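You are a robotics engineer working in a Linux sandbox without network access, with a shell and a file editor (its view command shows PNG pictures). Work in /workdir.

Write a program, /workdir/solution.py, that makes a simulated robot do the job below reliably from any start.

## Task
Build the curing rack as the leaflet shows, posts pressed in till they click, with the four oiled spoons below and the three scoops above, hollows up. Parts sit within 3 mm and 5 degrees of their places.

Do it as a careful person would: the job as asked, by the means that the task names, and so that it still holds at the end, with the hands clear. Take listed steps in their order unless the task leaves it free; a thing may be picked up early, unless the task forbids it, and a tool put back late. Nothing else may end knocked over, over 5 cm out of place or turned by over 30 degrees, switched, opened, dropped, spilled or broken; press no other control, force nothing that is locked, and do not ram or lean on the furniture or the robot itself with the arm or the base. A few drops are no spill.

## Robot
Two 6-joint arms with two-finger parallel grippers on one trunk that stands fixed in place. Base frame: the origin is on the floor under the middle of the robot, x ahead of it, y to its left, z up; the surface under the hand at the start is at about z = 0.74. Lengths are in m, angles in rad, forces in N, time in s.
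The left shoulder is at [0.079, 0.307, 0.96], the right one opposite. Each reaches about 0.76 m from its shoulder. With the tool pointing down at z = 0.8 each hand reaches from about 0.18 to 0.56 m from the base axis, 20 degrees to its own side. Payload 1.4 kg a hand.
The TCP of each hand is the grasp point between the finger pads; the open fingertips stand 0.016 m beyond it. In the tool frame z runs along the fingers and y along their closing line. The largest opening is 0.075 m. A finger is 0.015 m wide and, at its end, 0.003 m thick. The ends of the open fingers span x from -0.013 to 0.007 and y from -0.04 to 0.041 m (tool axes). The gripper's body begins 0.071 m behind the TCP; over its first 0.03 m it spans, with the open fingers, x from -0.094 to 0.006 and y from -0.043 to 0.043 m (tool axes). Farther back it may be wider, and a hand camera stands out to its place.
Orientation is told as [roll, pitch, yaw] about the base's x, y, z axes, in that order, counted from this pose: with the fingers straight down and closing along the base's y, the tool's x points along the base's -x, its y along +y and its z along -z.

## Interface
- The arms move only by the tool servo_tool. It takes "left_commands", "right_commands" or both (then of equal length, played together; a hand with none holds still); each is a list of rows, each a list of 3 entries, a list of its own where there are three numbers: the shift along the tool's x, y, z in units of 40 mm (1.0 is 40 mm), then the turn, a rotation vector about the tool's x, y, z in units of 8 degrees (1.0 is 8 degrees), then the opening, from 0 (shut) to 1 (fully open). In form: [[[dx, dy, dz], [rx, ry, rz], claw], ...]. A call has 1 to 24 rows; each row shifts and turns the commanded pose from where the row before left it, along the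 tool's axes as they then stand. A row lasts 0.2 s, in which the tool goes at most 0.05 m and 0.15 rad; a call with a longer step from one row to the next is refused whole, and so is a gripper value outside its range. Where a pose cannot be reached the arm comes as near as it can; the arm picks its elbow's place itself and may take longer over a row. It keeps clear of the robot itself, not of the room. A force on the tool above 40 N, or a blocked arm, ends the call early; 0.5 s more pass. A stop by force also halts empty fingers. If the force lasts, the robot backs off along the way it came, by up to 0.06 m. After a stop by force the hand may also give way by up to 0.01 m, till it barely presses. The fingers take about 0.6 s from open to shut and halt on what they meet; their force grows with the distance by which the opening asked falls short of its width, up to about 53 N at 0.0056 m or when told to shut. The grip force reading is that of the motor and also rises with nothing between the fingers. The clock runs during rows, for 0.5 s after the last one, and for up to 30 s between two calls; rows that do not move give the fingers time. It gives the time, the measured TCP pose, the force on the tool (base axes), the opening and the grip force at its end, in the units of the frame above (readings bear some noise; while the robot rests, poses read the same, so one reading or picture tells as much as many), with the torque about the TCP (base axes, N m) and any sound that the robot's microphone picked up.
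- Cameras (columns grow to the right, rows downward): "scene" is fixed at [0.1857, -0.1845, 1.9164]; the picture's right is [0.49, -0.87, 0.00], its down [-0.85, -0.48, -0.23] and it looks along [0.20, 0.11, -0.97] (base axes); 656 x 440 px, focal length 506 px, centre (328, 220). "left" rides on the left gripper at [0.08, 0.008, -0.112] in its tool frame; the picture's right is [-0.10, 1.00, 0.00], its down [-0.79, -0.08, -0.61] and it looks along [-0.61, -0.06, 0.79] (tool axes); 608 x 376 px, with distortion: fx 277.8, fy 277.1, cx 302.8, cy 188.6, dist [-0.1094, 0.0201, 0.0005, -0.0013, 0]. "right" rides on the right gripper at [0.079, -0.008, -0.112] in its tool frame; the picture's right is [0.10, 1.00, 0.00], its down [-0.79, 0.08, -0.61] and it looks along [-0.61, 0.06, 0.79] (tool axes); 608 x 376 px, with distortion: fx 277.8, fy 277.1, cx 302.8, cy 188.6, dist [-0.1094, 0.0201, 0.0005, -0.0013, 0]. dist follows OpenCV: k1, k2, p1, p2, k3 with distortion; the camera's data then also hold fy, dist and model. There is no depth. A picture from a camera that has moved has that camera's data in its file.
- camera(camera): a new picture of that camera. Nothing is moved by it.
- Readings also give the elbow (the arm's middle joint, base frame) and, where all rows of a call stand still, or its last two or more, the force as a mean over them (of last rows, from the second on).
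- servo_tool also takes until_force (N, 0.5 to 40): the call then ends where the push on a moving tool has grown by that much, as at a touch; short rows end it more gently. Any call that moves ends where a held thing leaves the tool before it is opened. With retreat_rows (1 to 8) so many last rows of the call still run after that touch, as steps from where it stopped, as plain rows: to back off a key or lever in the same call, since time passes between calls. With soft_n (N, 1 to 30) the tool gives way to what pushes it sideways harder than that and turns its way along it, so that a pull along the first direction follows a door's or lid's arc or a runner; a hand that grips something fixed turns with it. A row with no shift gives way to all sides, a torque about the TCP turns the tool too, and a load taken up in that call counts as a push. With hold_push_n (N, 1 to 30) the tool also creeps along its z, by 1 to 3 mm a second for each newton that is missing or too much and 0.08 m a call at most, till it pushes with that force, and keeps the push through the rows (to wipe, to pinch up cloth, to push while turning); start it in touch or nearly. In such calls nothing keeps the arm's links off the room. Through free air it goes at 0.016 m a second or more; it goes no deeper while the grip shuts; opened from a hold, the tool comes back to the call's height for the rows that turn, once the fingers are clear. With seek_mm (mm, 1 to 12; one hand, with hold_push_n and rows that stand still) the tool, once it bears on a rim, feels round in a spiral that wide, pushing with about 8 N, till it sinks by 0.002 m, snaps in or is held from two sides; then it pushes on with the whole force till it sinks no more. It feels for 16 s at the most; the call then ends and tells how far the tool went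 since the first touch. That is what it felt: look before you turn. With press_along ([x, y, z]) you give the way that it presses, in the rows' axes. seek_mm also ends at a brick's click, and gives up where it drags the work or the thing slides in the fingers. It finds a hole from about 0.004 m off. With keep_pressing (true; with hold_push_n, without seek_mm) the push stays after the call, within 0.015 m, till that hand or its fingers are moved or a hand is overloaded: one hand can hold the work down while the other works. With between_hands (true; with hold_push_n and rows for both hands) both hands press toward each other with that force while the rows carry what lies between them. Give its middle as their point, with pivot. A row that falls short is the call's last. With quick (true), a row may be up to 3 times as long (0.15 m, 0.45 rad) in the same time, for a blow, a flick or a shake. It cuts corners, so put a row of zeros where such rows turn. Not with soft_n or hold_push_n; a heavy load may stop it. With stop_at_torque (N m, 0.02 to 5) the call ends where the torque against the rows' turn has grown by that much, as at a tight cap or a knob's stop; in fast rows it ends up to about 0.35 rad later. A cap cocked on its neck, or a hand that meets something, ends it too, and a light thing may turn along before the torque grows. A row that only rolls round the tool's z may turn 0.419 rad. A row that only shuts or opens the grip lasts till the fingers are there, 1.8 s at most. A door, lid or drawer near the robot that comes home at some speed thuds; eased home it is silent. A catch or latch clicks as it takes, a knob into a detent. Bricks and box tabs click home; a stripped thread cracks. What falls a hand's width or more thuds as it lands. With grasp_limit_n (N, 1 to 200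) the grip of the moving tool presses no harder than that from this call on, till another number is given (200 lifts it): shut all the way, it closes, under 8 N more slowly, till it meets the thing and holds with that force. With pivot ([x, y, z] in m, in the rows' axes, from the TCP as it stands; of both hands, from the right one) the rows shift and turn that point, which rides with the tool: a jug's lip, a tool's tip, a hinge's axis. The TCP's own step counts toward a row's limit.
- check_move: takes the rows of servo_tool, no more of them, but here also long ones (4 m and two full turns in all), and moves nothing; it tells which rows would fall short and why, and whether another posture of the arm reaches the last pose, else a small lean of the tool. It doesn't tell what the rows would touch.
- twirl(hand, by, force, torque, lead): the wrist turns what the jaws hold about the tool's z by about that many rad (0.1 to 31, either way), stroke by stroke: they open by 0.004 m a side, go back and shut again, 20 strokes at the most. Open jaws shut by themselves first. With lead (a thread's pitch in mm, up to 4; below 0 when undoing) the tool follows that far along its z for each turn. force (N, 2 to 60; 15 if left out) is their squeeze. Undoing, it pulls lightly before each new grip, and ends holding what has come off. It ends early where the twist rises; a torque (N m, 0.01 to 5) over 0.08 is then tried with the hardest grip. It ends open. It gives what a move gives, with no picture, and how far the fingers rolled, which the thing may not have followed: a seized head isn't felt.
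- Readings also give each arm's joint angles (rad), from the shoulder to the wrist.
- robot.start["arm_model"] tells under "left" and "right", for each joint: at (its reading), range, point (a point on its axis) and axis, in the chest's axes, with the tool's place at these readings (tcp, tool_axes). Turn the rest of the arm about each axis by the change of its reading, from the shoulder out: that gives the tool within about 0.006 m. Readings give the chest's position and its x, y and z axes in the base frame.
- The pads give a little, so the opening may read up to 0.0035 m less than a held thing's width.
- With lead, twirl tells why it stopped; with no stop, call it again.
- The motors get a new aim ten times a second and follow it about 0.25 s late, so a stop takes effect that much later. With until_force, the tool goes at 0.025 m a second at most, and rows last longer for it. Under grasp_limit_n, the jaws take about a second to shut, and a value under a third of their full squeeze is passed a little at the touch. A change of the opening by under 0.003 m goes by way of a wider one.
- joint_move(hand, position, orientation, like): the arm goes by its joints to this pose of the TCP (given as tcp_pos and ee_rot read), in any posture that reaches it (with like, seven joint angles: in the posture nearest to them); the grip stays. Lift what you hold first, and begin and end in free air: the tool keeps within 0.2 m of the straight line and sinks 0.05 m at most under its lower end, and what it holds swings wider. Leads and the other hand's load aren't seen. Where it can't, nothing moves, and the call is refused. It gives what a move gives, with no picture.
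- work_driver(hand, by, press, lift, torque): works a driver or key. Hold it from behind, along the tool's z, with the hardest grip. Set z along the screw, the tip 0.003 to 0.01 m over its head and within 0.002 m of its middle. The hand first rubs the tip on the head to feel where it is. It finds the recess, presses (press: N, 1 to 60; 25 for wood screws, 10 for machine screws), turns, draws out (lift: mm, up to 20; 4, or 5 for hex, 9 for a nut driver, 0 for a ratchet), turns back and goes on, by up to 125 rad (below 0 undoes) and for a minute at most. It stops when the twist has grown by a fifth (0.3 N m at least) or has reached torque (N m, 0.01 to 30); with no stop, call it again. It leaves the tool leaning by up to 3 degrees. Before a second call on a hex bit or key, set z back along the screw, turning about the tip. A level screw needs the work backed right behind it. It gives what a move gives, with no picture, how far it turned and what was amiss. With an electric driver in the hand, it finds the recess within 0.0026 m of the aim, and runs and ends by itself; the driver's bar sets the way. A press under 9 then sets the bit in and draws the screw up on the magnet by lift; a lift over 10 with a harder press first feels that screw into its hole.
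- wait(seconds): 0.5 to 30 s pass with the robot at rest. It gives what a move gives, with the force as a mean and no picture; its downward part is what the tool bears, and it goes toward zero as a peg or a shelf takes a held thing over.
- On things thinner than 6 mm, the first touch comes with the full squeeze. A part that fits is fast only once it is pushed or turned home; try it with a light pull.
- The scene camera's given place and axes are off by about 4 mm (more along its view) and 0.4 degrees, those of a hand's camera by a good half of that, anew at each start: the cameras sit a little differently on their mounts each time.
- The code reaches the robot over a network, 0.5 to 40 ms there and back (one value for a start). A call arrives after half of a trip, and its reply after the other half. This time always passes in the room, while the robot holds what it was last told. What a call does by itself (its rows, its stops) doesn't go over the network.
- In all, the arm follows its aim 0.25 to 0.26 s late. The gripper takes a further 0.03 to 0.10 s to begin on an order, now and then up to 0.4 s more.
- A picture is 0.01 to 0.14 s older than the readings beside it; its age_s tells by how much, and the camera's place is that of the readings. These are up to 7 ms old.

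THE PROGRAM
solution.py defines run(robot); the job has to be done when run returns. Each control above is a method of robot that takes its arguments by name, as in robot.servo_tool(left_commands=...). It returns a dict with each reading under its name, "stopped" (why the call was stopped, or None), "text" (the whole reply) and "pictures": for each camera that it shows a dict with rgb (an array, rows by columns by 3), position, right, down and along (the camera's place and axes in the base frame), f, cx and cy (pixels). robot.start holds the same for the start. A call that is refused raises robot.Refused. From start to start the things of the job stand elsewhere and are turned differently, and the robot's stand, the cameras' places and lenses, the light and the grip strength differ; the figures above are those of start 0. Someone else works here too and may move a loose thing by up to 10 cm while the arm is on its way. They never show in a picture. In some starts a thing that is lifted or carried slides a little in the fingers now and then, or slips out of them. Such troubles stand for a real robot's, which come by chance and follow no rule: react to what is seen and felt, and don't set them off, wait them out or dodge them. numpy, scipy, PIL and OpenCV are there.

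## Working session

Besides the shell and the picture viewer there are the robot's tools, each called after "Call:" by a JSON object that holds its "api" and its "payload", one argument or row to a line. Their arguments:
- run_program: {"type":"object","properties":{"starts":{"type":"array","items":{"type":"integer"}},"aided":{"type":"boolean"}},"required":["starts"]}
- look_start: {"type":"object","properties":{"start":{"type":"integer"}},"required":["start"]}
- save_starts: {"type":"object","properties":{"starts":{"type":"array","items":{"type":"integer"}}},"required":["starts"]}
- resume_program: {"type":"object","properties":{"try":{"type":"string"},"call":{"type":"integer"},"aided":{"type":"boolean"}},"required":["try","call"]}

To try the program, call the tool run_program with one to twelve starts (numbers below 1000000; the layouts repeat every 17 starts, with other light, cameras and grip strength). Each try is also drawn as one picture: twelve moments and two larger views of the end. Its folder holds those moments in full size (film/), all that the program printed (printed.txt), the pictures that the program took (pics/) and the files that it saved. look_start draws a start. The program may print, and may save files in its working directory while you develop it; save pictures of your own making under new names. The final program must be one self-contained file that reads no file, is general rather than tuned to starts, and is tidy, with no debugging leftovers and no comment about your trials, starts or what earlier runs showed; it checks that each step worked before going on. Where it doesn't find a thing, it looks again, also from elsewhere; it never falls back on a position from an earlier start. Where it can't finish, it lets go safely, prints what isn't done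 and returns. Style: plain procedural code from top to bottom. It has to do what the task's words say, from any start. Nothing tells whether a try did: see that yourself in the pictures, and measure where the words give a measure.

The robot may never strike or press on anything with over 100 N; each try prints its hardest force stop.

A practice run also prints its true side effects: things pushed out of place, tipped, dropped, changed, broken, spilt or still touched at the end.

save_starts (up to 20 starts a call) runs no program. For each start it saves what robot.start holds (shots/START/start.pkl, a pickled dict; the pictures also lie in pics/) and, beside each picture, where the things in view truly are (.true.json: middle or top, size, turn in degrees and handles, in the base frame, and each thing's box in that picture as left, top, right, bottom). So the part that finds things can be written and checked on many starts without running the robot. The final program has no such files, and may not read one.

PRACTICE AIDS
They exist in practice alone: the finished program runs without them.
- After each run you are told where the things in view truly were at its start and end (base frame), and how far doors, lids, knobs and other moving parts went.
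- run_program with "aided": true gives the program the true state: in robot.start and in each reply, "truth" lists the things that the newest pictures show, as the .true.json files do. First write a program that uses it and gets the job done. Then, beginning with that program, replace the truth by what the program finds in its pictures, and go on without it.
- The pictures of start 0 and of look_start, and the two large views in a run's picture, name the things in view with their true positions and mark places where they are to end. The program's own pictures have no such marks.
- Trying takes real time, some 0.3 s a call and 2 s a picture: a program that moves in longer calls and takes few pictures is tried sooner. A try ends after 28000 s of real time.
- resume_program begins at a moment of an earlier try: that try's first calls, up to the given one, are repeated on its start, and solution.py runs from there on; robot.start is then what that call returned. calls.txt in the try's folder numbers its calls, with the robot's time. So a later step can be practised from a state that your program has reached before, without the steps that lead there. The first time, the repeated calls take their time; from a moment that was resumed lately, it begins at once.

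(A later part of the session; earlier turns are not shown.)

View /workdir/v/a.png

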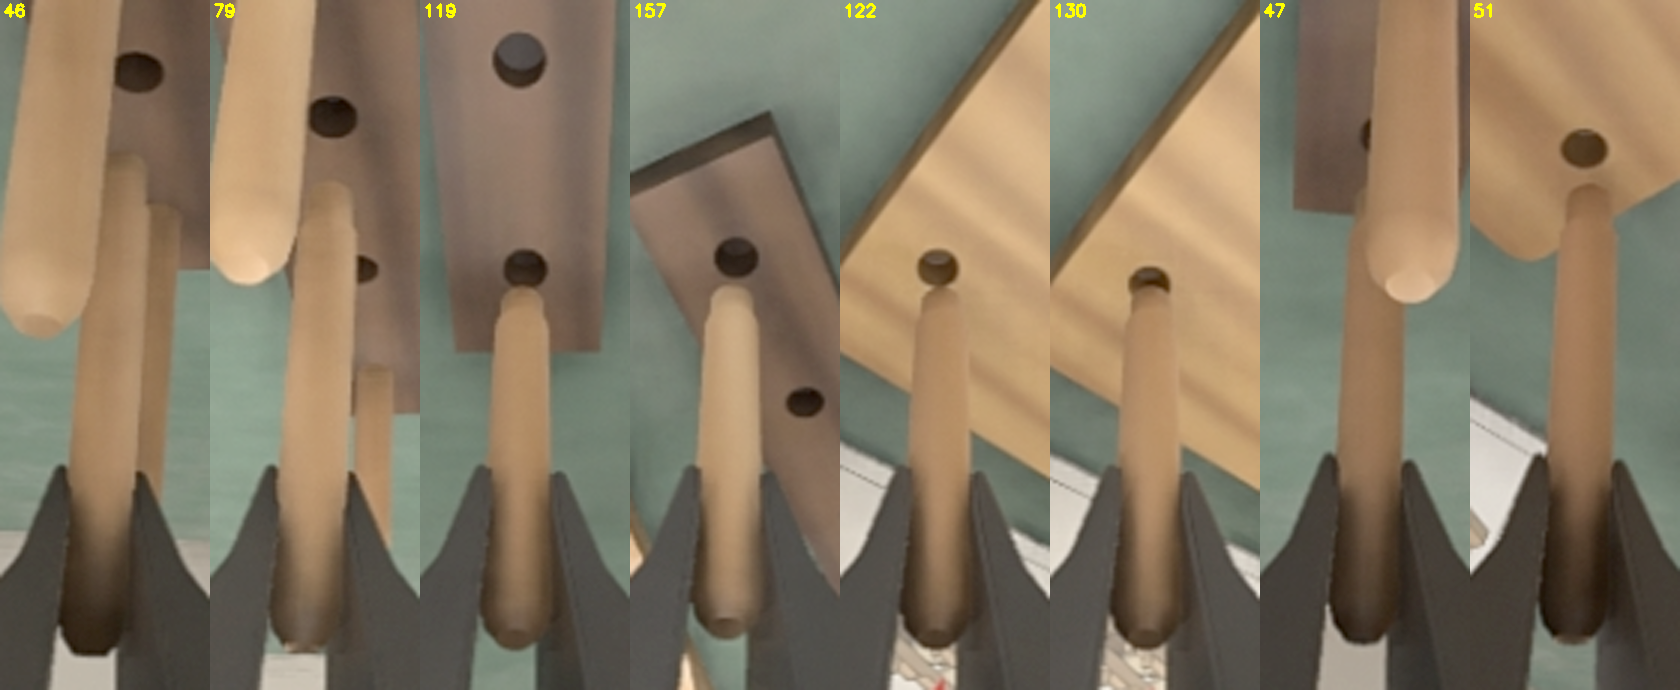

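```bash
cd /workdir; ls; ls src dev runs; wc -l src/*; cat build.sh; cat src/10_head.py src/20_shapes.py
```

```text
build.sh
dev
pics
runs
shots
solution.py
src
start0
v
dev:
D_005_start1.pkl
D_005_start10.pkl
D_005_start18.pkl
D_005_start3.pkl
__pycache__
armfit.py
bf.pkl
bfit.py
cst.py
dbg.py
dv.py
ffit.py
g_005_start1.pkl
g_005_start10.pkl
g_005_start18.pkl
g_005_start3.pkl
gauge.py
geo.py
hook.py
hook_x.py
kin.py
lag.py
lib0.py
lk.py
mock.py
mont.py
o.txt
o1.txt
ortho.py
plot.py
prep.py
prof
sfit.py
sfm.py
sfm_005_start1.pkl
sfm_005_start10.pkl
sfm_005_start18.pkl
sfm_005_start3.pkl
sol.py
spfit.py
st_006_start34.pkl
st_006_start35.pkl
st_006_start36.pkl
st_006_start37.pkl
st_006_start38.pkl
st_006_start39.pkl
st_006_start40.pkl
st_006_start41.pkl
st_006_start42.pkl
st_007_start43.pkl
st_007_start44.pkl
st_007_start45.pkl
st_007_start46.pkl
st_007_start47.pkl
st_007_start48.pkl
st_007_start49.pkl
st_007_start50.pkl
t.py
t1.py
t10.py
t11.py
t12.py
t13.py
t14.py
t15.py
t2.py
t3.py
t4.py
t5.py
t6.py
t7.py
t8.py
t9.py
tfind.py
tplan.py

runs:
002_start1
003_start1
004_start1
004_start18
005_start1
005_start10
005_start18
005_start3
006_start34
006_start35
006_start36
006_start37
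006_start38
006_start39
006_start40
006_start41
006_start42
007_start43
007_start44
007_start45
007_start46
007_start47
007_start48
007_start49
007_start50
008_start1
008_start3
009_start3

src:
10_head.py
20_shapes.py
30_estimate.py
40_fit.py
50_find.py
55_plan.py
60_move.py
70_watch.py
80_handle.py
90_run.py
  143 src/10_head.py
  136 src/20_shapes.py
  165 src/30_estimate.py
  264 src/40_fit.py
  385 src/50_find.py
  305 src/55_plan.py
  148 src/60_move.py
   74 src/70_watch.py
  132 src/80_handle.py
   62 src/90_run.py
 1814 total
#!/bin/sh
# final: ./build.sh ; development: ./build.sh hook.py
cd /workdir; cat src/[0-9]*.py > dev/sol.py; cp dev/sol.py solution.py; [ -n "$1" ] && cat dev/$1 >> solution.py; true
"""Builds the curing rack: posts, spoon combs, spoons, spacers, scoop combs, scoops.

Lengths are in mm and the table top is z = 0. The outlines of the known parts are fitted to
the pictures of the hand cameras. One Gaussian estimate holds the poses of all things together
with the errors of both arms, so every picture also calibrates the arm that took it. Each part
is carried to its place with a grasp that is planned against this estimate; where no single
grasp will do, the part is put down on the way and gripped anew, also by the other hand.
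"""
import cv2
import numpy as np
from scipy.ndimage import distance_transform_edt
from scipy.optimize import linear_sum_assignment
from scipy.spatial import ConvexHull
from scipy.spatial.transform import Rotation

DEG = np.pi / 180
TABLE_HEIGHT = 740.0
SIDE = {"left": 1, "right": -1}
OTHER = {"left": "right", "right": "left"}


# ---------------------------------------------------------------- poses

def turn(axis, angle):
    """Poses (one for each angle) turned about the x, y or z axis."""
    angle = np.asarray(angle, float)
    result = np.tile(np.eye(4), angle.shape + (1, 1))
    i, j = (axis + 1) % 3, (axis + 2) % 3
    result[..., i, i] = result[..., j, j] = np.cos(angle)
    result[..., j, i] = np.sin(angle)
    result[..., i, j] = -np.sin(angle)
    return result


def shift(x=0.0, y=0.0, z=0.0):
    offset = np.stack(np.broadcast_arrays(x, y, z), -1)
    result = np.tile(np.eye(4), offset.shape[:-1] + (1, 1))
    result[..., :3, 3] = offset
    return result


def inverse(pose):
    result = pose.copy()
    result[..., :3, :3] = np.swapaxes(pose[..., :3, :3], -1, -2)
    result[..., :3, 3:] = -result[..., :3, :3] @ pose[..., :3, 3:]
    return result


def apply(pose, points):
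    return points @ np.swapaxes(pose[..., :3, :3], -1, -2) + pose[..., None, :3, 3]


def motion(twist):
    """The pose for a shift and a rotation vector."""
    result = shift(*twist[:3])
    result[:3, :3] = cv2.Rodrigues(np.array(twist[3:], float))[0]
    return result


def twist_of(pose):
    return np.r_[pose[:3, 3], Rotation.from_matrix(pose[:3, :3]).as_rotvec()]


def adjoint(pose):
    """Expresses small motions of the frame at pose in the frame that pose is given in."""
    result = np.zeros((6, 6))
    result[:3, :3] = result[3:, 3:] = pose[:3, :3]
    x, y, z = pose[:3, 3]
    result[:3, 3:] = np.array([[0, -z, y], [z, 0, -x], [-y, x, 0]]) @ pose[:3, :3]
    return result


def length(vectors):
    return np.sqrt(np.einsum("...i,...i", vectors, vectors))


def unit(vectors):
    return vectors / (length(vectors)[..., None] + 1e-12)


def grid(*axes):
    """All combinations of the values, as one array for each axis."""
    return [a.ravel() for a in np.meshgrid(*axes, indexing="ij")]


def aim(x, y, z, yaw=0.0, tilt=0.0):
    """A tool pose: fingers down, leant forward by tilt and then turned by yaw (degrees)."""
    return shift(x, y, z) @ turn(2, yaw * DEG) @ turn(1, np.pi - tilt * DEG)


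# ---------------------------------------------------------------- the arms

JOINT_AXES = (2, 1, 1, 1, 0, 2)
LINKS = shift(*np.array([[20, 0, 0], [0, 0, 264], [-60, 0, 245], [0, 0, 74], [0, 0, 0],
                         [44, 0, 166.3]]).T)
JOINT_LOW = np.array([-2.583, -1.535, 0.45, -1.535, -1.535, -2.059])
JOINT_HIGH = np.array([2.583, 2.059, 3.054, 1.535, 1.535, 2.059])
LINK_WEIGHTS = 9.81 * np.array([0.15, 1.47, 0.98, 0.46, 0.35, 0.75])
LINK_CENTRES = np.array([[0, 0, 0], [0, 0, 130], [-50, 0, 120], [0, 0, 50], [0, 0, 20], [0, 0, 60]])
SAG = np.array([0, 0.04, 0.04, 0.33, 0.5, 0]) * DEG / 1000
BACKLASH = np.array([0, 0.04, 0, 0.1, 0.07, 0]) * DEG


def joint_frames(base, angles):
    """The frames of the six joints and then of the tool."""
    frames = []
    for i, axis in enumerate(JOINT_AXES):
        frames.append(base @ turn(axis, angles[..., i]))
        base = frames[-1] @ LINKS[i]
    return frames + [base]


def joint_angles(base, tool):
    """The joint angles for tool poses, and how far (rad) they keep inside their ranges."""
    wrist = inverse(base) @ tool @ inverse(LINKS[5])
    swing = np.arctan2(wrist[..., 1, 3], wrist[..., 0, 3])
    wrist = turn(2, -swing) @ wrist
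    lean = -np.arcsin(np.clip(wrist[..., 1, 2], -1, 1))
    pitch = np.arctan2(wrist[..., 0, 2], wrist[..., 2, 2]) % (2 * np.pi)
    rest = turn(0, -lean) @ turn(1, -pitch) @ wrist
    roll = np.arctan2(rest[..., 1, 0], rest[..., 0, 0])
    out = wrist[..., 0, 3] - 20 - 74 * np.sin(pitch)
    up = wrist[..., 2, 3] - 74 * np.cos(pitch)
    upper, fore, crook = 264, np.hypot(60, 245), np.arctan2(60, 245)
    cosine = (out ** 2 + up ** 2 - upper ** 2 - fore ** 2) / (2 * upper * fore)
    bend = np.arccos(np.clip(cosine, -1, 1))
    lift = np.arctan2(out, up) - np.arctan2(fore * np.sin(bend), upper + fore * np.cos(bend))
    angles = np.stack([swing, lift, bend + crook, pitch - lift - bend - crook, lean, roll], -1)
    slack = np.minimum(angles - JOINT_LOW, JOINT_HIGH - angles).min(-1)
    return angles, slack - np.maximum(cosine - 1, 0)


def droop(angles):
    """How far gravity bends each joint beyond its reading."""
    frames = joint_frames(np.eye(4), angles)
    centres = np.array([apply(f, c[None])[0] for f, c in zip(frames, LINK_CENTRES)])
    torques = np.zeros(6)
    for i, axis in enumerate(JOINT_AXES):
        x, y, _ = LINK_WEIGHTS[i:] @ (centres[i:] - frames[i][:3, 3])
        torques[i] = frames[i][:3, axis] @ [-y, x, 0]
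    return SAG * torques + BACKLASH * np.tanh(torques / 50)


# ---------------------------------------------------------------- shapes

TABLE, OAK, BEECH, DOWEL, PALE, HOLLOW, DARK, HOLE, BLACK, PAPER, STEEL, UNSEEN = range(12)


def block(low, high):
    return np.stack(grid(*zip(low, high)), -1).astype(float)


def oval(x, y, z, a, b, count=20):
    angle = np.arange(count) * 2 * np.pi / count
    return np.stack([x + a * np.cos(angle), y + b * np.sin(angle), np.full(count, z)], -1)


def lathe(profile):
    return np.vstack([oval(0, 0, z, r, r, 16) for z, r in profile])


def solid(material, parts, holes=(), lining=HOLE, smooth=False, boxes=None, seams=()):
    """A shape made of convex parts; holes are (x, y, z, a, b) ovals on its level faces."""
    planes, starts, edges = [], [], []
    for corners in parts:
        hull = ConvexHull(corners)
        starts.append(sum(map(len, planes)))
        planes.append(np.unique(hull.equations.round(5), axis=0))
        face, k = np.nonzero(hull.neighbors > np.arange(len(hull.neighbors))[:, None])
        a = corners[hull.simplices[face, (k + 1) % 3]]
        b = corners[hull.simplices[face, (k + 2) % 3]]
        n, m = hull.equations[face, :3], hull.equations[hull.neighbors[face, k], :3]
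        seam = np.isin(a[:, 0], seams) & (a[:, 0] == b[:, 0])
        bend = (n * m).sum(1)
        edges.append(np.c_[a, b, n, m, bend < 0.8][(bend < 0.99999) & ~seam])
    middle = np.vstack(parts)[:, 2].mean()
    for hole in holes:
        rim = oval(*hole, 32)
        normal = np.tile([0, 0, np.sign(hole[2] - middle)], (len(rim), 1))
        edges.append(np.c_[rim, np.roll(rim, 1, 0), normal, normal, np.ones(len(rim))])
    edges = np.vstack(edges)
    along = edges[:, 3:6] - edges[:, :3]
    count = np.ceil(length(along) / 2).astype(int)
    index = np.repeat(np.arange(len(edges)), count)
    share = np.concatenate([(np.arange(n) + 0.5) / n for n in count])
    corners = np.vstack(parts)
    boxes = np.array(boxes or [(p.min(0), p.max(0)) for p in parts], float)
    planes, starts = np.vstack(planes).astype(np.float32), np.array(starts)
    scatter = np.random.default_rng(0).uniform(corners.min(0), corners.max(0), (800, 3))
    inside = np.maximum.reduceat(scatter @ planes[:, :3].T + planes[:, 3], starts, 1).min(1) < -0.4
    return dict(material=material, lining=lining, smooth=smooth, holes=holes, corners=corners,
                planes=planes, starts=starts, low=corners.min(0), high=corners.max(0),
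                parts=parts, boxes=boxes, inside=scatter[inside][:100],
                points=edges[index, :3] + share[:, None] * along[index],
                tangents=unit(along)[index], spans=(length(along) / count)[index],
                normals=edges[index, 6:12].reshape(-1, 2, 3), sharp=edges[index, 12] > 0)


def board_shape():
    rim = np.vstack([oval(x, y, z, 8, 8, 16) for x in (-134, 134) for y in (-67, 67) for z in (0, 18)])
    return solid(OAK, [rim], [(u, v, 18, 5.4, 5.4) for u, v in POST_SPOTS])


def comb_shape(notches, top, bottom):
    feet = [-137.5] + [u + s * bottom for u in notches for s in (-1, 1)] + [137.5]
    crowns = [-137.5] + [u + s * top for u in notches for s in (-1, 1)] + [137.5]
    teeth = [np.array([(x, y, z) for z, ends in ((14, feet), (22, crowns))
                       for x in ends[i:i + 2] for y in (-11, 11)], float)
             for i in range(0, len(feet), 2)]
    holes = [(u, 0, z, 6.7, 6.7) for u in (-122, 122) for z in (0, 22)]
    return solid(BEECH, [block((-137.5, -11, 0), (137.5, 11, 14))] + teeth, holes,
                 boxes=[((-137.5, -11, 0), (137.5, 11, 22))])


def carved_shape(sections, bowl, hollow, squareness):
    """Handle sections are (x, y, half width, bottom, top), bowl slices (x, y, z, a, b)."""
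    circle = oval(0, 0, 0, 1, 1, 16)[:, :2].round(6)
    across, up = (np.sign(circle) * abs(circle) ** squareness).T
    rings = [np.c_[np.full(16, x), y + w * across, (high + low + (high - low) * up) / 2]
             for x, y, w, low, high in sections]
    parts = [np.vstack(rings[:4])] + [np.vstack(pair) for pair in zip(rings[3:], rings[4:])]
    parts.append(np.vstack([oval(*level, 24) for level in bowl]))
    return solid(PALE, parts, [hollow], HOLLOW, True, seams=[s[0] for s in sections[3:]])


def rest_shape(gauge):
    rails = [block((-135, y - 7, 0), (135, y + 7, 13.5)) for y in (-gauge / 2, gauge / 2)]
    ties = [block((x - 7, 7 - gauge / 2, 0), (x + 7, gauge / 2 - 7, 5)) for x in (-125, 125)]
    return solid(DARK, rails + ties)


def finger_shape(levels, side):
    """Levels are (z, front x, back x, inner y, outer y) in the tool's axes, for the shut hand."""
    slices = [block((front, inner, z), (back, outer, z)) * [1, side, 1]
              for z, front, back, inner, outer in levels]
    return solid(STEEL, [np.vstack(pair) for pair in zip(slices, slices[1:])])


POST_SPOTS = [(-122, 39), (122, 39), (-122, -39), (122, -39)]
SPOON_SPOTS = (-75, -25, 25, 75)
SCOOP_SPOTS = (-66, 0, 66)
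BOARD_TOP = 18
POST_LENGTH = 100
POST_SEAT = 4
POST_TRAVEL = 3
HOLDER_FLOOR = 5
FINGER = [(15.4, -4.2, 5.9, 0.1, 2.4), (11.3, -7.4, 6.9, 0, 3), (3.3, -14.8, 6.9, 0, 4.5),
          (-8.7, -25.1, 6.9, 0.45, 6.4), (-22.7, -35.3, 6.9, 1.1, 11.2), (-35.7, -46.1, 6.9, 1.7, 16.9),
          (-48.7, -76, 6.9, 3, 22.3), (-60, -92, 6.9, 3.5, 27)]
SPOON = ([(-86, 0.1, 3, 3.3, 9.1), (-84, 0.1, 6.4, 1.5, 10.4), (-78, -0.1, 8.9, 0.4, 10.2),
          (-50, -1.1, 7.7, 0.4, 10), (-15, -0.7, 6, 1, 9.4), (15, 0.5, 4.3, 1, 11.3),
          (24, 0.8, 7.2, 0.4, 11.9), (36, 1, 14.9, 1.5, 11.9)],
         [(57, 0, 0, 17, 9.9), (56.8, 0, 4, 22.8, 14.7), (57.1, 0.1, 8, 26.5, 18.6), (56.9, 0.3, 12, 28.8, 20.5)],
         (56.5, 0.45, 12, 24.7, 16.6), 0.56)
SCOOP = ([(-56.8, -0.2, 5.6, 2.3, 11.7), (-55, -0.4, 7.6, 0.4, 12.1), (-50, -0.6, 9.5, 0.1, 12),
          (-35, -0.8, 9.2, 0.1, 12.2), (-22, -0.7, 7.9, 0.1, 14.2), (-10, -0.4, 6.7, 0.1, 18.1),
          (-1, -0.2, 8.4, 0.1, 19.8), (10, 0.1, 17.2, 1, 19.9)],
         [(30, 0, 0, 14, 12.5), (29.6, 0, 6, 20.8, 17), (29.9, 0, 13, 24.8, 21.8), (29.9, 0.2, 20, 27.1, 24.7)],
         (29.7, 0.1, 20, 22.7, 20.1), 0.46)
SHAPES = {
    "board": board_shape(),
    "post": solid(DOWEL, [lathe([(0, 2), (1.5, 4.4), (5, 6), (95, 6), (98.5, 4.4), (100, 2)])], smooth=True),
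    "spacer": solid(DARK, [lathe([(0, 12), (26, 12)])], [(0, 0, z, 6.5, 6.5) for z in (0, 26)], BLACK, True),
    "spoon bowl comb": comb_shape(SPOON_SPOTS, 22.5, 12.5),
    "spoon handle comb": comb_shape(SPOON_SPOTS, 11.5, 8.5),
    "scoop bowl comb": comb_shape(SCOOP_SPOTS, 22.5, 12.5),
    "scoop handle comb": comb_shape(SCOOP_SPOTS, 13.7, 10.7),
    "spoon": carved_shape(*SPOON),
    "scoop": carved_shape(*SCOOP),
    "spoon rest": rest_shape(107),
    "scoop rest": rest_shape(71),
    "holder": solid(DARK, [block((-100, -20, 0), (100, 20, 18))]),
    "leaflet": solid(PAPER, [block((-210, 0, -1), (210, 300, 0))], boxes=[((-215, -5, -150), (215, 305, 2))]),
    "finger+": finger_shape(FINGER, 1),
    "finger-": finger_shape(FINGER, -1),
    "palm": solid(UNSEEN, [block((-95, -70, -100), (9, 70, -57))], boxes=[((-95, -50, -260), (105, 50, -57))]),
}
```

```bash
cd /workdir; cat src/30_estimate.py src/40_fit.py
```

```text
# ---------------------------------------------------------------- the estimate
#
# A thing is a dict with its kind, its pose on its parent (None, the board, a tool, ...) and its
# slot in the covariance. A tool has 18 numbers there: errors of its joints' zeros, errors that
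# depend on the posture, and the error of its base.

ZERO_SIGMA = np.full(6, 1.3 * DEG)
WOBBLE_SIGMA = np.array([0.08, 0.1, 0.1, 0.15, 0.15, 0.15]) * DEG
BASE_SIGMA = np.array([1.5, 1.5, 2.5, 0.6 * DEG, 0.6 * DEG, 0.01 * DEG])
MOUNT_SIGMA = np.array([2.5, 2.5, 2.5, 0.3 * DEG, 0.3 * DEG, 0.3 * DEG])
FLAT_SIGMA = np.array([6, 6, 0.15, 0.1 * DEG, 0.1 * DEG, 4 * DEG])


def new_slot(state, sigma):
    start = len(state["covariance"])
    state["covariance"] = np.pad(state["covariance"], (0, len(sigma)))
    slot = slice(start, start + len(sigma))
    state["covariance"][slot, slot] = np.diag(np.square(sigma))
    return slot


def add_thing(state, kind, pose, sigma, parent=None):
    thing = dict(kind=kind, pose=pose, parent=parent, slot=new_slot(state, sigma), doubts=0)
    state["things"].append(thing)
    return thing


def remove_thing(state, thing):
    state["things"] = [t for t in state["things"] if t is not thing and t["parent"] is not thing]


def is_among(thing, things):
    return any(thing is other for other in things)


def things_of(state, *kinds):
    return [t for t in state["things"] if t["kind"] in kinds]


def world_pose(thing):
    return thing["pose"] if thing["parent"] is None else world_pose(thing["parent"]) @ thing["pose"]


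def set_pose(state, thing, pose, parent, sigma, axes=None):
    """Forgets what was known of a thing. Sigma is along its own axes or those of the pose axes."""
    thing["pose"] = pose if parent is None else inverse(world_pose(parent)) @ pose
    thing["parent"], thing["doubts"] = parent, 0
    spread = np.diag(sigma) if axes is None else adjoint(inverse(pose) @ axes) * sigma
    slot, covariance = thing["slot"], state["covariance"]
    covariance[slot, :] = covariance[:, slot] = 0
    covariance[slot, slot] = spread @ spread.T


def loosen(state, thing, sigma, axes=None):
    """Allows for a thing having moved by about sigma."""
    spread = np.diag(sigma) if axes is None else adjoint(inverse(world_pose(thing)) @ axes) * sigma
    state["covariance"][thing["slot"], thing["slot"]] += spread @ spread.T


def pose_tool(tool):
    """Sets a tool's true pose, and how it depends on the arm's errors, from the joint readings."""
    base = true_base(tool)
    frames = joint_frames(base, true_angles(tool))
    tool["pose"] = frames[-1]
    back = inverse(frames[-1])
    joints = np.array([adjoint(back @ f)[:, 3 + axis] for f, axis in zip(frames, JOINT_AXES)]).T
    tool["jacobian"] = np.hstack([joints, joints, adjoint(back @ base)])


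def true_base(tool):
    return tool["base"] @ motion(tool["errors"][12:])


def true_angles(tool):
    return tool["angles"] + tool["droop"] + tool["errors"][:6] + tool["errors"][6:12]


def readings_for(tool, angles):
    """The joint readings at which the arm truly stands in a posture."""
    return angles - droop(angles) - tool["errors"][:6] - tool["errors"][6:12]


def set_posture(state, hand, angles, opening):
    """Takes new readings of an arm; what was learnt about its former posture fades."""
    tool = state["tools"][hand]
    kept = np.exp(-length(angles - tool["angles"]) / 1.0)
    wobble = slice(tool["slot"].start + 6, tool["slot"].start + 12)
    covariance = state["covariance"]
    covariance[wobble, :] *= kept
    covariance[:, wobble] *= kept
    covariance[wobble, wobble] += np.diag(WOBBLE_SIGMA ** 2) * (1 - kept ** 2)
    tool["errors"][6:12] *= kept
    tool.update(angles=angles, droop=droop(angles), opening=opening)
    for finger, side in zip(tool["fingers"], (1, -1)):
        finger["pose"] = shift(0, side * opening / 2, 0)
    pose_tool(tool)


def jacobian(state, thing, frame):
    """How the numbers of the estimate move a thing, as a motion in the axes of frame."""
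    result = np.zeros((6, len(state["covariance"])))
    back = inverse(frame)
    while thing is not None:
        if thing["slot"] is not None:
            result[:, thing["slot"]] = adjoint(back @ world_pose(thing)) @ thing.get("jacobian", np.eye(6))
        thing = thing["parent"]
    return result


def fuse(state, rows, information, gradient):
    """Kalman update with a measurement of the motion rows @ numbers."""
    spread = state["covariance"] @ rows.T
    gain = spread @ np.linalg.inv(np.eye(6) + information @ rows @ spread)
    change = gain @ gradient
    covariance = state["covariance"] - gain @ information @ spread.T
    state["covariance"] = (covariance + covariance.T) / 2
    for tool in state["tools"].values():
        tool["errors"] += change[tool["slot"]]
        pose_tool(tool)
    for thing in state["things"] + [tool["camera"] for tool in state["tools"].values()]:
        if thing["slot"] is not None:
            thing["pose"] = thing["pose"] @ motion(change[thing["slot"]])


def read_pose(reply, hand):
    pose = shift(*np.array(reply[hand + "_tcp_pos"]) * 1000 - [0, 0, TABLE_HEIGHT])
    pose[:3, :3] = Rotation.from_euler("xyz", reply[hand + "_ee_rot"]).as_matrix()
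    return pose @ turn(1, np.pi)


def read_camera(picture):
    pose = shift(*np.array(picture["position"]) * 1000 - [0, 0, TABLE_HEIGHT])
    u, _, v = np.linalg.svd(np.array([picture["right"], picture["down"], picture["along"]]).T)
    pose[:3, :3] = u @ v
    return pose


def take_readings(state, reply):
    state["reply"] = reply
    for hand, tool in state["tools"].items():
        angles, _ = joint_angles(tool["base"], read_pose(reply, hand))
        set_posture(state, hand, angles, 1000 * reply[hand + "_gripper_width"])


def new_state(robot):
    start = robot.start
    state = dict(robot=robot, covariance=np.zeros((0, 0)), things=[], lost=[], tools={},
                 random=np.random.default_rng(0))
    chest = np.array(start["chest position"]) * 1000 - [0, 0, TABLE_HEIGHT]
    for hand, side in SIDE.items():
        mount = inverse(read_pose(start, hand)) @ read_camera(start["pictures"][hand])
        tool = dict(hand=hand, parent=None, base=shift(*chest + [60, 300 * side, 0]), mount=mount,
                    slot=new_slot(state, np.r_[ZERO_SIGMA, WOBBLE_SIGMA, BASE_SIGMA]),
                    errors=np.zeros(18), angles=np.zeros(6), command=read_pose(start, hand),
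                    lead=np.zeros(6), claw=1.0, held=None, tints=[])
        tool["camera"] = dict(parent=tool, pose=mount, slot=new_slot(state, MOUNT_SIGMA))
        parts = [dict(kind=kind, parent=tool, pose=np.eye(4), slot=None, doubts=0)
                 for kind in ("finger+", "finger-", "palm")]
        tool["fingers"] = parts[:2]
        state["things"] += parts
        state["tools"][hand] = tool
    take_readings(state, start)
    return state


# ---------------------------------------------------------------- fitting outlines to pictures
#
# Colours are (brightness, redness, blueness) as logarithms, relative to the table's colour.
# For each material: the colour of a level face, that of an upright one, and their spread.

LOOKS = np.array([
    [(0.00, 0.00, 0.00), (0.00, 0.00, 0.00), (0.28, 0.05, 0.05)],
    [(0.24, 0.42, -0.29), (-0.55, 0.42, -0.34), (0.25, 0.07, 0.08)],
    [(0.45, 0.37, -0.14), (-0.45, 0.41, -0.22), (0.28, 0.07, 0.07)],
    [(0.50, 0.37, -0.15), (-0.05, 0.45, -0.25), (0.30, 0.08, 0.08)],
    [(0.61, 0.24, -0.08), (0.00, 0.30, -0.20), (0.28, 0.07, 0.10)],
    [(0.30, 0.31, -0.22), (0.10, 0.31, -0.22), (0.25, 0.06, 0.14)],
    [(-0.22, 0.31, -0.01), (-1.05, 0.32, -0.12), (0.33, 0.10, 0.07)],
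    [(-0.70, 0.49, -0.35), (-0.70, 0.49, -0.35), (0.45, 0.15, 0.18)],
    [(-1.40, 0.43, -0.11), (-1.40, 0.43, -0.11), (0.55, 0.14, 0.10)],
    [(0.70, 0.17, 0.07), (0.60, 0.17, 0.07), (0.30, 0.07, 0.08)],
    [(-0.55, 0.18, 0.06), (-0.75, 0.19, 0.05), (0.30, 0.06, 0.06)],
    [(-0.55, 0.18, 0.06), (-0.75, 0.19, 0.05), (0.30, 0.06, 0.06)]])
TABLE_TINT = np.array([0.8, -0.18, -0.09])
VIEW_SIGMA = np.array([0.15, 0.15, 0.15, 0.08 * DEG, 0.08 * DEG, 0.08 * DEG])
EDGE_SIGMA = 0.55


def log_colour(rgb):
    logs = np.log(np.maximum(rgb, 0) + np.float32(5))
    return np.stack([logs.mean(-1), logs[..., 0] - logs[..., 1], logs[..., 2] - logs[..., 1]], -1)


def plain_colour(colour):
    green = colour[..., 0] - (colour[..., 1] + colour[..., 2]) / 3
    return np.exp(np.stack([green + colour[..., 1], green, green + colour[..., 2]], -1)) - 5


def project(view, points):
    """Pixels of points in the camera's axes; those outside the lens's field land far off."""
    depth = np.maximum(points[..., 2], 1)
    x, y = points[..., 0] / depth, points[..., 1] / depth
    k1, k2, p1, p2, k3 = view["dist"]
    r = np.minimum(x * x + y * y, 3)
    scale = 1 + r * (k1 + r * (k2 + r * k3))
    u = x * scale + 2 * p1 * x * y + p2 * (r + 2 * x * x)
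    v = y * scale + p1 * (r + 2 * y * y) + 2 * p2 * x * y
    pixels = np.stack([view["f"] * u + view["cx"], view["fy"] * v + view["cy"]], -1)
    return np.where(((r < 3) & (depth > 1))[..., None], pixels, -1000).astype(np.float32)


def in_picture(view, pixels, border):
    return ((pixels > border) & (pixels < view["size"] - 1 - border)).all(-1)


def sample(image, pixels):
    return cv2.remap(image, pixels[..., 0], pixels[..., 1], cv2.INTER_LINEAR, borderMode=cv2.BORDER_REPLICATE)


def new_view(state, hand, picture):
    """Prepares a picture: the arm's posture in it and the colour of the table in its light."""
    tool = state["tools"][hand]
    rgb = cv2.GaussianBlur(picture["rgb"].astype(np.float32), (0, 0), 0.6)
    angles, _ = joint_angles(tool["base"], read_camera(picture) @ inverse(tool["mount"]))
    view = {key: picture[key] for key in ("f", "fy", "cx", "cy", "dist")}
    view.update(hand=hand, rgb=rgb, size=np.array(rgb.shape[1::-1]), angles=angles, opening=tool["opening"])
    colours = log_colour(rgb[2::4, 2::4]).reshape(-1, 3)
    if tool["tints"]:
        table = np.median(tool["tints"], 0)
    else:
        table = np.median(log_colour(rgb[320:360, 220:390]).reshape(-1, 3), 0) + TABLE_TINT
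    for width in (0.08, 0.06, 0.05, 0.04):
        near = length((colours - table) / [0.7, width, width]) < 1
        if near.mean() > 0.04:
            table = np.median(colours[near], 0)
    if near.mean() > 0.1:
        tool["tints"].append(table)
    view["table"] = table
    return view


def recall(state, view):
    """Puts the estimate's arm where it stood for a view."""
    set_posture(state, view["hand"], view["angles"], view["opening"])
    return state["tools"][view["hand"]]["camera"]


def stage(state, view):
    """The things that may show in a view, with their poses."""
    other = state["tools"][OTHER[view["hand"]]]
    return [(thing, world_pose(thing)) for thing in state["things"] if thing["parent"] is not other]


def cast(scene, eye, rays):
    """What the rays meet first: distance, index in the scene (-1: table), material and normal."""
    distance = eye[2] / np.maximum(-rays[:, 2], 1e-3)
    owner = np.full(len(rays), -1)
    material = np.full(len(rays), TABLE)
    normal = np.tile([0.0, 0.0, 1.0], (len(rays), 1))
    for index, (thing, pose) in enumerate(scene):
        shape = SHAPES[thing["kind"]]
        origin = (eye - pose[:3, 3]) @ pose[:3, :3]
        local = rays @ pose[:3, :3] + 1e-9
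        a, b = (shape["low"] - origin) / local, (shape["high"] - origin) / local
        near = np.flatnonzero(np.maximum(np.minimum(a, b).max(1), 0) < np.minimum(np.maximum(a, b).min(1), distance))
        if not len(near):
            continue
        planes = shape["planes"]
        slope = local[near].astype(np.float32) @ planes[:, :3].T + np.float32(1e-9)
        crossing = -(planes[:, :3] @ origin + planes[:, 3]).astype(np.float32) / slope
        entries = np.where(slope < 0, crossing, np.float32(0))
        enter = np.maximum.reduceat(entries, shape["starts"], 1)
        leave = np.minimum.reduceat(np.where(slope > 0, crossing, np.float32(1e9)), shape["starts"], 1)
        first = np.where((enter < leave) & (enter > 0), enter, np.float32(1e9)).min(1)
        hit = first < distance[near]
        near, first = near[hit], first[hit]
        facing = planes[(entries[hit] == first[:, None]).argmax(1), :3]
        distance[near], owner[near], material[near] = first, index, shape["material"]
        normal[near] = facing @ pose[:3, :3].T
        spot = origin + local[near] * first[:, None]
        for x, y, z, a, b in shape["holes"]:
            material[near[length((spot - [x, y, z]) / [a, b, 0.3]) < 1]] = shape["lining"]
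    return distance, owner, material, normal


def shade(material, normal):
    upright = (1 - np.clip(normal[..., 2:], 0, 1)) ** 2.5
    return LOOKS[material, 0] * (1 - upright) + LOOKS[material, 1] * upright


def outline(scene, index, view, camera, most):
    """Points on the edges of a thing that should show in a view, with the colours beside them."""
    thing, pose = scene[index]
    shape = SHAPES[thing["kind"]]
    to_camera = inverse(camera) @ pose
    eye = inverse(to_camera)[:3, 3]
    front = ((eye - shape["points"])[:, None] * shape["normals"]).sum(-1) > 0
    chosen = np.flatnonzero((front[:, 0] != front[:, 1]) | front[:, 0] & shape["sharp"])
    points, tangents = shape["points"][chosen], shape["tangents"][chosen]
    pixels = project(view, apply(to_camera, points))
    along = project(view, apply(to_camera, points + 0.2 * tangents)) - pixels
    spans = length(along) / 0.2 * shape["spans"][chosen] * in_picture(view, pixels, 3)
    step = max(3, spans.sum() / most)
    picks = np.searchsorted(np.cumsum(spans), np.arange(step / 2, spans.sum(), step))
    if len(picks) < 6:
        return None
    points, pixels, along = points[picks], pixels[picks], unit(along[picks])
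    across = unit(np.cross(points - eye, tangents[picks]))
    sideways = along[:, ::-1] * [1, -1]
    scale = ((project(view, apply(to_camera, points + 0.2 * across)) - pixels) * sideways).sum(1) / 0.2
    sideways, scale = sideways * np.sign(scale)[:, None], np.maximum(abs(scale), 0.05)
    beside = points + np.array([-2.2, -0.3, 0.3, 2.2])[:, None, None] * across / scale[:, None]
    hits = cast(scene, camera[:3, 3], unit(beside - eye).reshape(-1, 3) @ pose[:3, :3].T)
    distance, owner, material, normal = [h.reshape((4, -1) + h.shape[1:]) for h in hits]
    colour = shade(material, normal)
    before = distance < length(points - eye) - 1.5
    good = ~(before[1] & before[2]) & ~(before & (owner != index)).any(0) & (material != UNSEEN).all(0)
    good &= (length(colour[1] - colour[2]) > 0.1) & (length(colour[0] - colour[3]) > 0.15)
    for outer, inner in ((0, 1), (3, 2)):
        rounded = shape["smooth"] & (owner[outer] == index) & (owner[inner] == index)
        good &= rounded | (length(colour[outer] - colour[inner]) < 0.3)
    if good.sum() < 6:
        return None
    return dict(pixels=pixels[good], along=along[good], sideways=sideways[good], step=step,
                rows=(scale[:, None] * np.c_[across, np.cross(points, across)])[good],
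                colours=colour[::3, good], materials=material[::3, good], points=points[good])


def edge_peaks(view, edges, reach):
    """For each outline point the likeliest edges within reach pixels: offsets and weights."""
    offsets = np.arange(-int(reach) * 2 - 8, int(reach) * 2 + 9) / 2
    lines = edges["pixels"][:, None] + offsets[:, None] * edges["sideways"][:, None]
    profile = sum(sample(view["rgb"], (lines + k * edges["along"][:, None]).astype(np.float32))
                  for k in (-0.8, 0.8)) / 2
    expected = np.minimum(plain_colour(edges["colours"] + view["table"]), 255)
    contrast, grey = expected[1] - expected[0], unit(expected.sum(0))
    unsure = np.clip(2 - abs(edges["colours"][1, :, 0] - edges["colours"][0, :, 0]) / 0.25, 0, 1)
    contrast = contrast - grey * (unsure * (contrast * grey).sum(-1))[:, None]
    slope = ((profile[:, 2:] - profile[:, :-2]) * unit(contrast)[:, None]).sum(-1)
    left, middle, right = slope[:, 2:-4], slope[:, 3:-3], slope[:, 4:-2]
    colour = log_colour(profile)
    misfit = 0
    for side, seen in enumerate((colour[:, :-8], colour[:, 8:])):
        error = (seen - log_colour(expected[side])[:, None]) / LOOKS[edges["materials"][side], 2][:, None]
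        misfit = misfit + (error ** 2).sum(-1)
    strength = np.clip((middle - 1) / (0.15 * length(contrast)[:, None] + 0.1), 0, 1)
    weight = ((middle > left) & (middle >= right)) * strength / (1 + (misfit / 12) ** 2)
    place = offsets[4:-4] + 0.25 * (right - left) / np.maximum(2 * middle - left - right, 1e-6)
    best = np.argsort(-weight, 1)[:, :4]
    weight = np.take_along_axis(weight, best, 1)
    return np.take_along_axis(place, best, 1) * (weight > 0), weight


def match(state, rows, places, weights, mean, covariance, tries):
    """The motion that lays the outline on the edges found, searched from several beginnings."""
    precision = np.linalg.inv(covariance)
    spread = np.sqrt(((rows @ covariance) * rows).sum(1).mean())
    guesses = state["random"].normal(size=(tries, 6)) @ np.linalg.cholesky(covariance).T * 1.3 + mean
    guesses[0] = 0
    products = (rows[:, :, None] * rows[:, None]).reshape(-1, 36)
    for sigma in np.geomspace(max(1.2, spread * 0.5), 0.8, 10):
        errors = places - (guesses @ rows.T)[..., None]
        likely = weights * np.exp(-0.5 * (errors / sigma) ** 2)
        total = likely.sum(-1) + 0.1
        trust = likely.sum(-1) / total
        normal = (trust @ products).reshape(-1, 6, 6) / sigma ** 2 + precision
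        pull = ((likely * places).sum(-1) / total) @ rows / sigma ** 2 + precision @ mean
        guesses = np.linalg.solve(normal, pull[..., None])[..., 0]
    surprise = ((guesses - mean) @ precision * (guesses - mean)).sum(1)
    best = np.argmax(np.log(total).sum(1) / 4 - surprise / 2)
    worth = 1 / (EDGE_SIGMA ** 2 * (1 + len(rows) / 60))
    return dict(twist=guesses[best], surprise=surprise[best], support=likely[best].max(-1).mean(),
                information=(trust[best] @ products).reshape(6, 6) * worth,
                gradient=((likely[best] * places).sum(-1) / total[best]) @ rows * worth)


def measure(state, thing, view, most=160):
    """Fits a thing to a view. Nothing is changed yet; None where too little of it shows."""
    camera = state["tools"][view["hand"]]["camera"]
    scene = stage(state, view)
    index = [t is thing for t, _ in scene].index(True)
    pose, eye = scene[index][1], world_pose(camera)
    rows = jacobian(state, thing, pose) - jacobian(state, camera, pose)
    noise = np.diag(VIEW_SIGMA ** 2)
    covariance = rows @ state["covariance"] @ rows.T + noise
    twist, fit = np.zeros(6), None
    for attempt in range(4):
        scene[index] = (thing, pose @ motion(twist))
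        edges = outline(scene, index, view, eye, most)
        if edges is None:
            return None
        spread = np.sqrt(((edges["rows"] @ covariance) * edges["rows"]).sum(1).max())
        reach = np.clip(2.5 * spread + 2, 3, 30 if attempt == 0 else 5)
        places, weights = edge_peaks(view, edges, reach)
        fit = match(state, edges["rows"], places, weights, -twist, covariance,
                    24 if attempt == 0 and reach > 5 else 1)
        gradient = fit["gradient"] + fit["information"] @ twist
        twist = twist + fit["twist"]
        if abs(edges["rows"] @ fit["twist"]).max() < 1.5:
            break
    soften = np.linalg.inv(np.eye(6) + fit["information"] @ noise)
    fit.update(rows=rows, information=soften @ fit["information"], gradient=soften @ gradient,
               twist=twist, shown=len(edges["rows"]) * edges["step"], edges=edges)
    return fit


def presence(state, thing, view):
    """Of 100 points in a thing, how many show like it in a view, and how many like the background."""
    camera = world_pose(state["tools"][view["hand"]]["camera"])
    points = apply(world_pose(thing), SHAPES[thing["kind"]]["inside"])
    pixels = project(view, apply(inverse(camera), points))
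    shown = in_picture(view, pixels, 3)
    if not shown.any():
        return 0, 0
    rays = unit(points[shown] - camera[:3, 3])
    others = [entry for entry in stage(state, view) if entry[0] is not thing]
    front, behind = cast([(thing, world_pose(thing))], camera[:3, 3], rays), cast(others, camera[:3, 3], rays)
    seen = log_colour(sample(view["rgb"], pixels[None, shown])[0])
    own, other = [log_colour(np.minimum(plain_colour(shade(*hit[2:]) + view["table"]), 255)) for hit in (front, behind)]
    spread = [0.6, 0.08, 0.12]
    telling = (front[0] < behind[0]) & (length((own - other) / spread) > 2) & (behind[2] != UNSEEN)
    alike = length((seen - own) / spread) < length((seen - other) / spread)
    return (telling & alike).sum(), (telling & ~alike).sum()


def accept(state, fit):
    fuse(state, fit["rows"], fit["information"], fit["gradient"])
```

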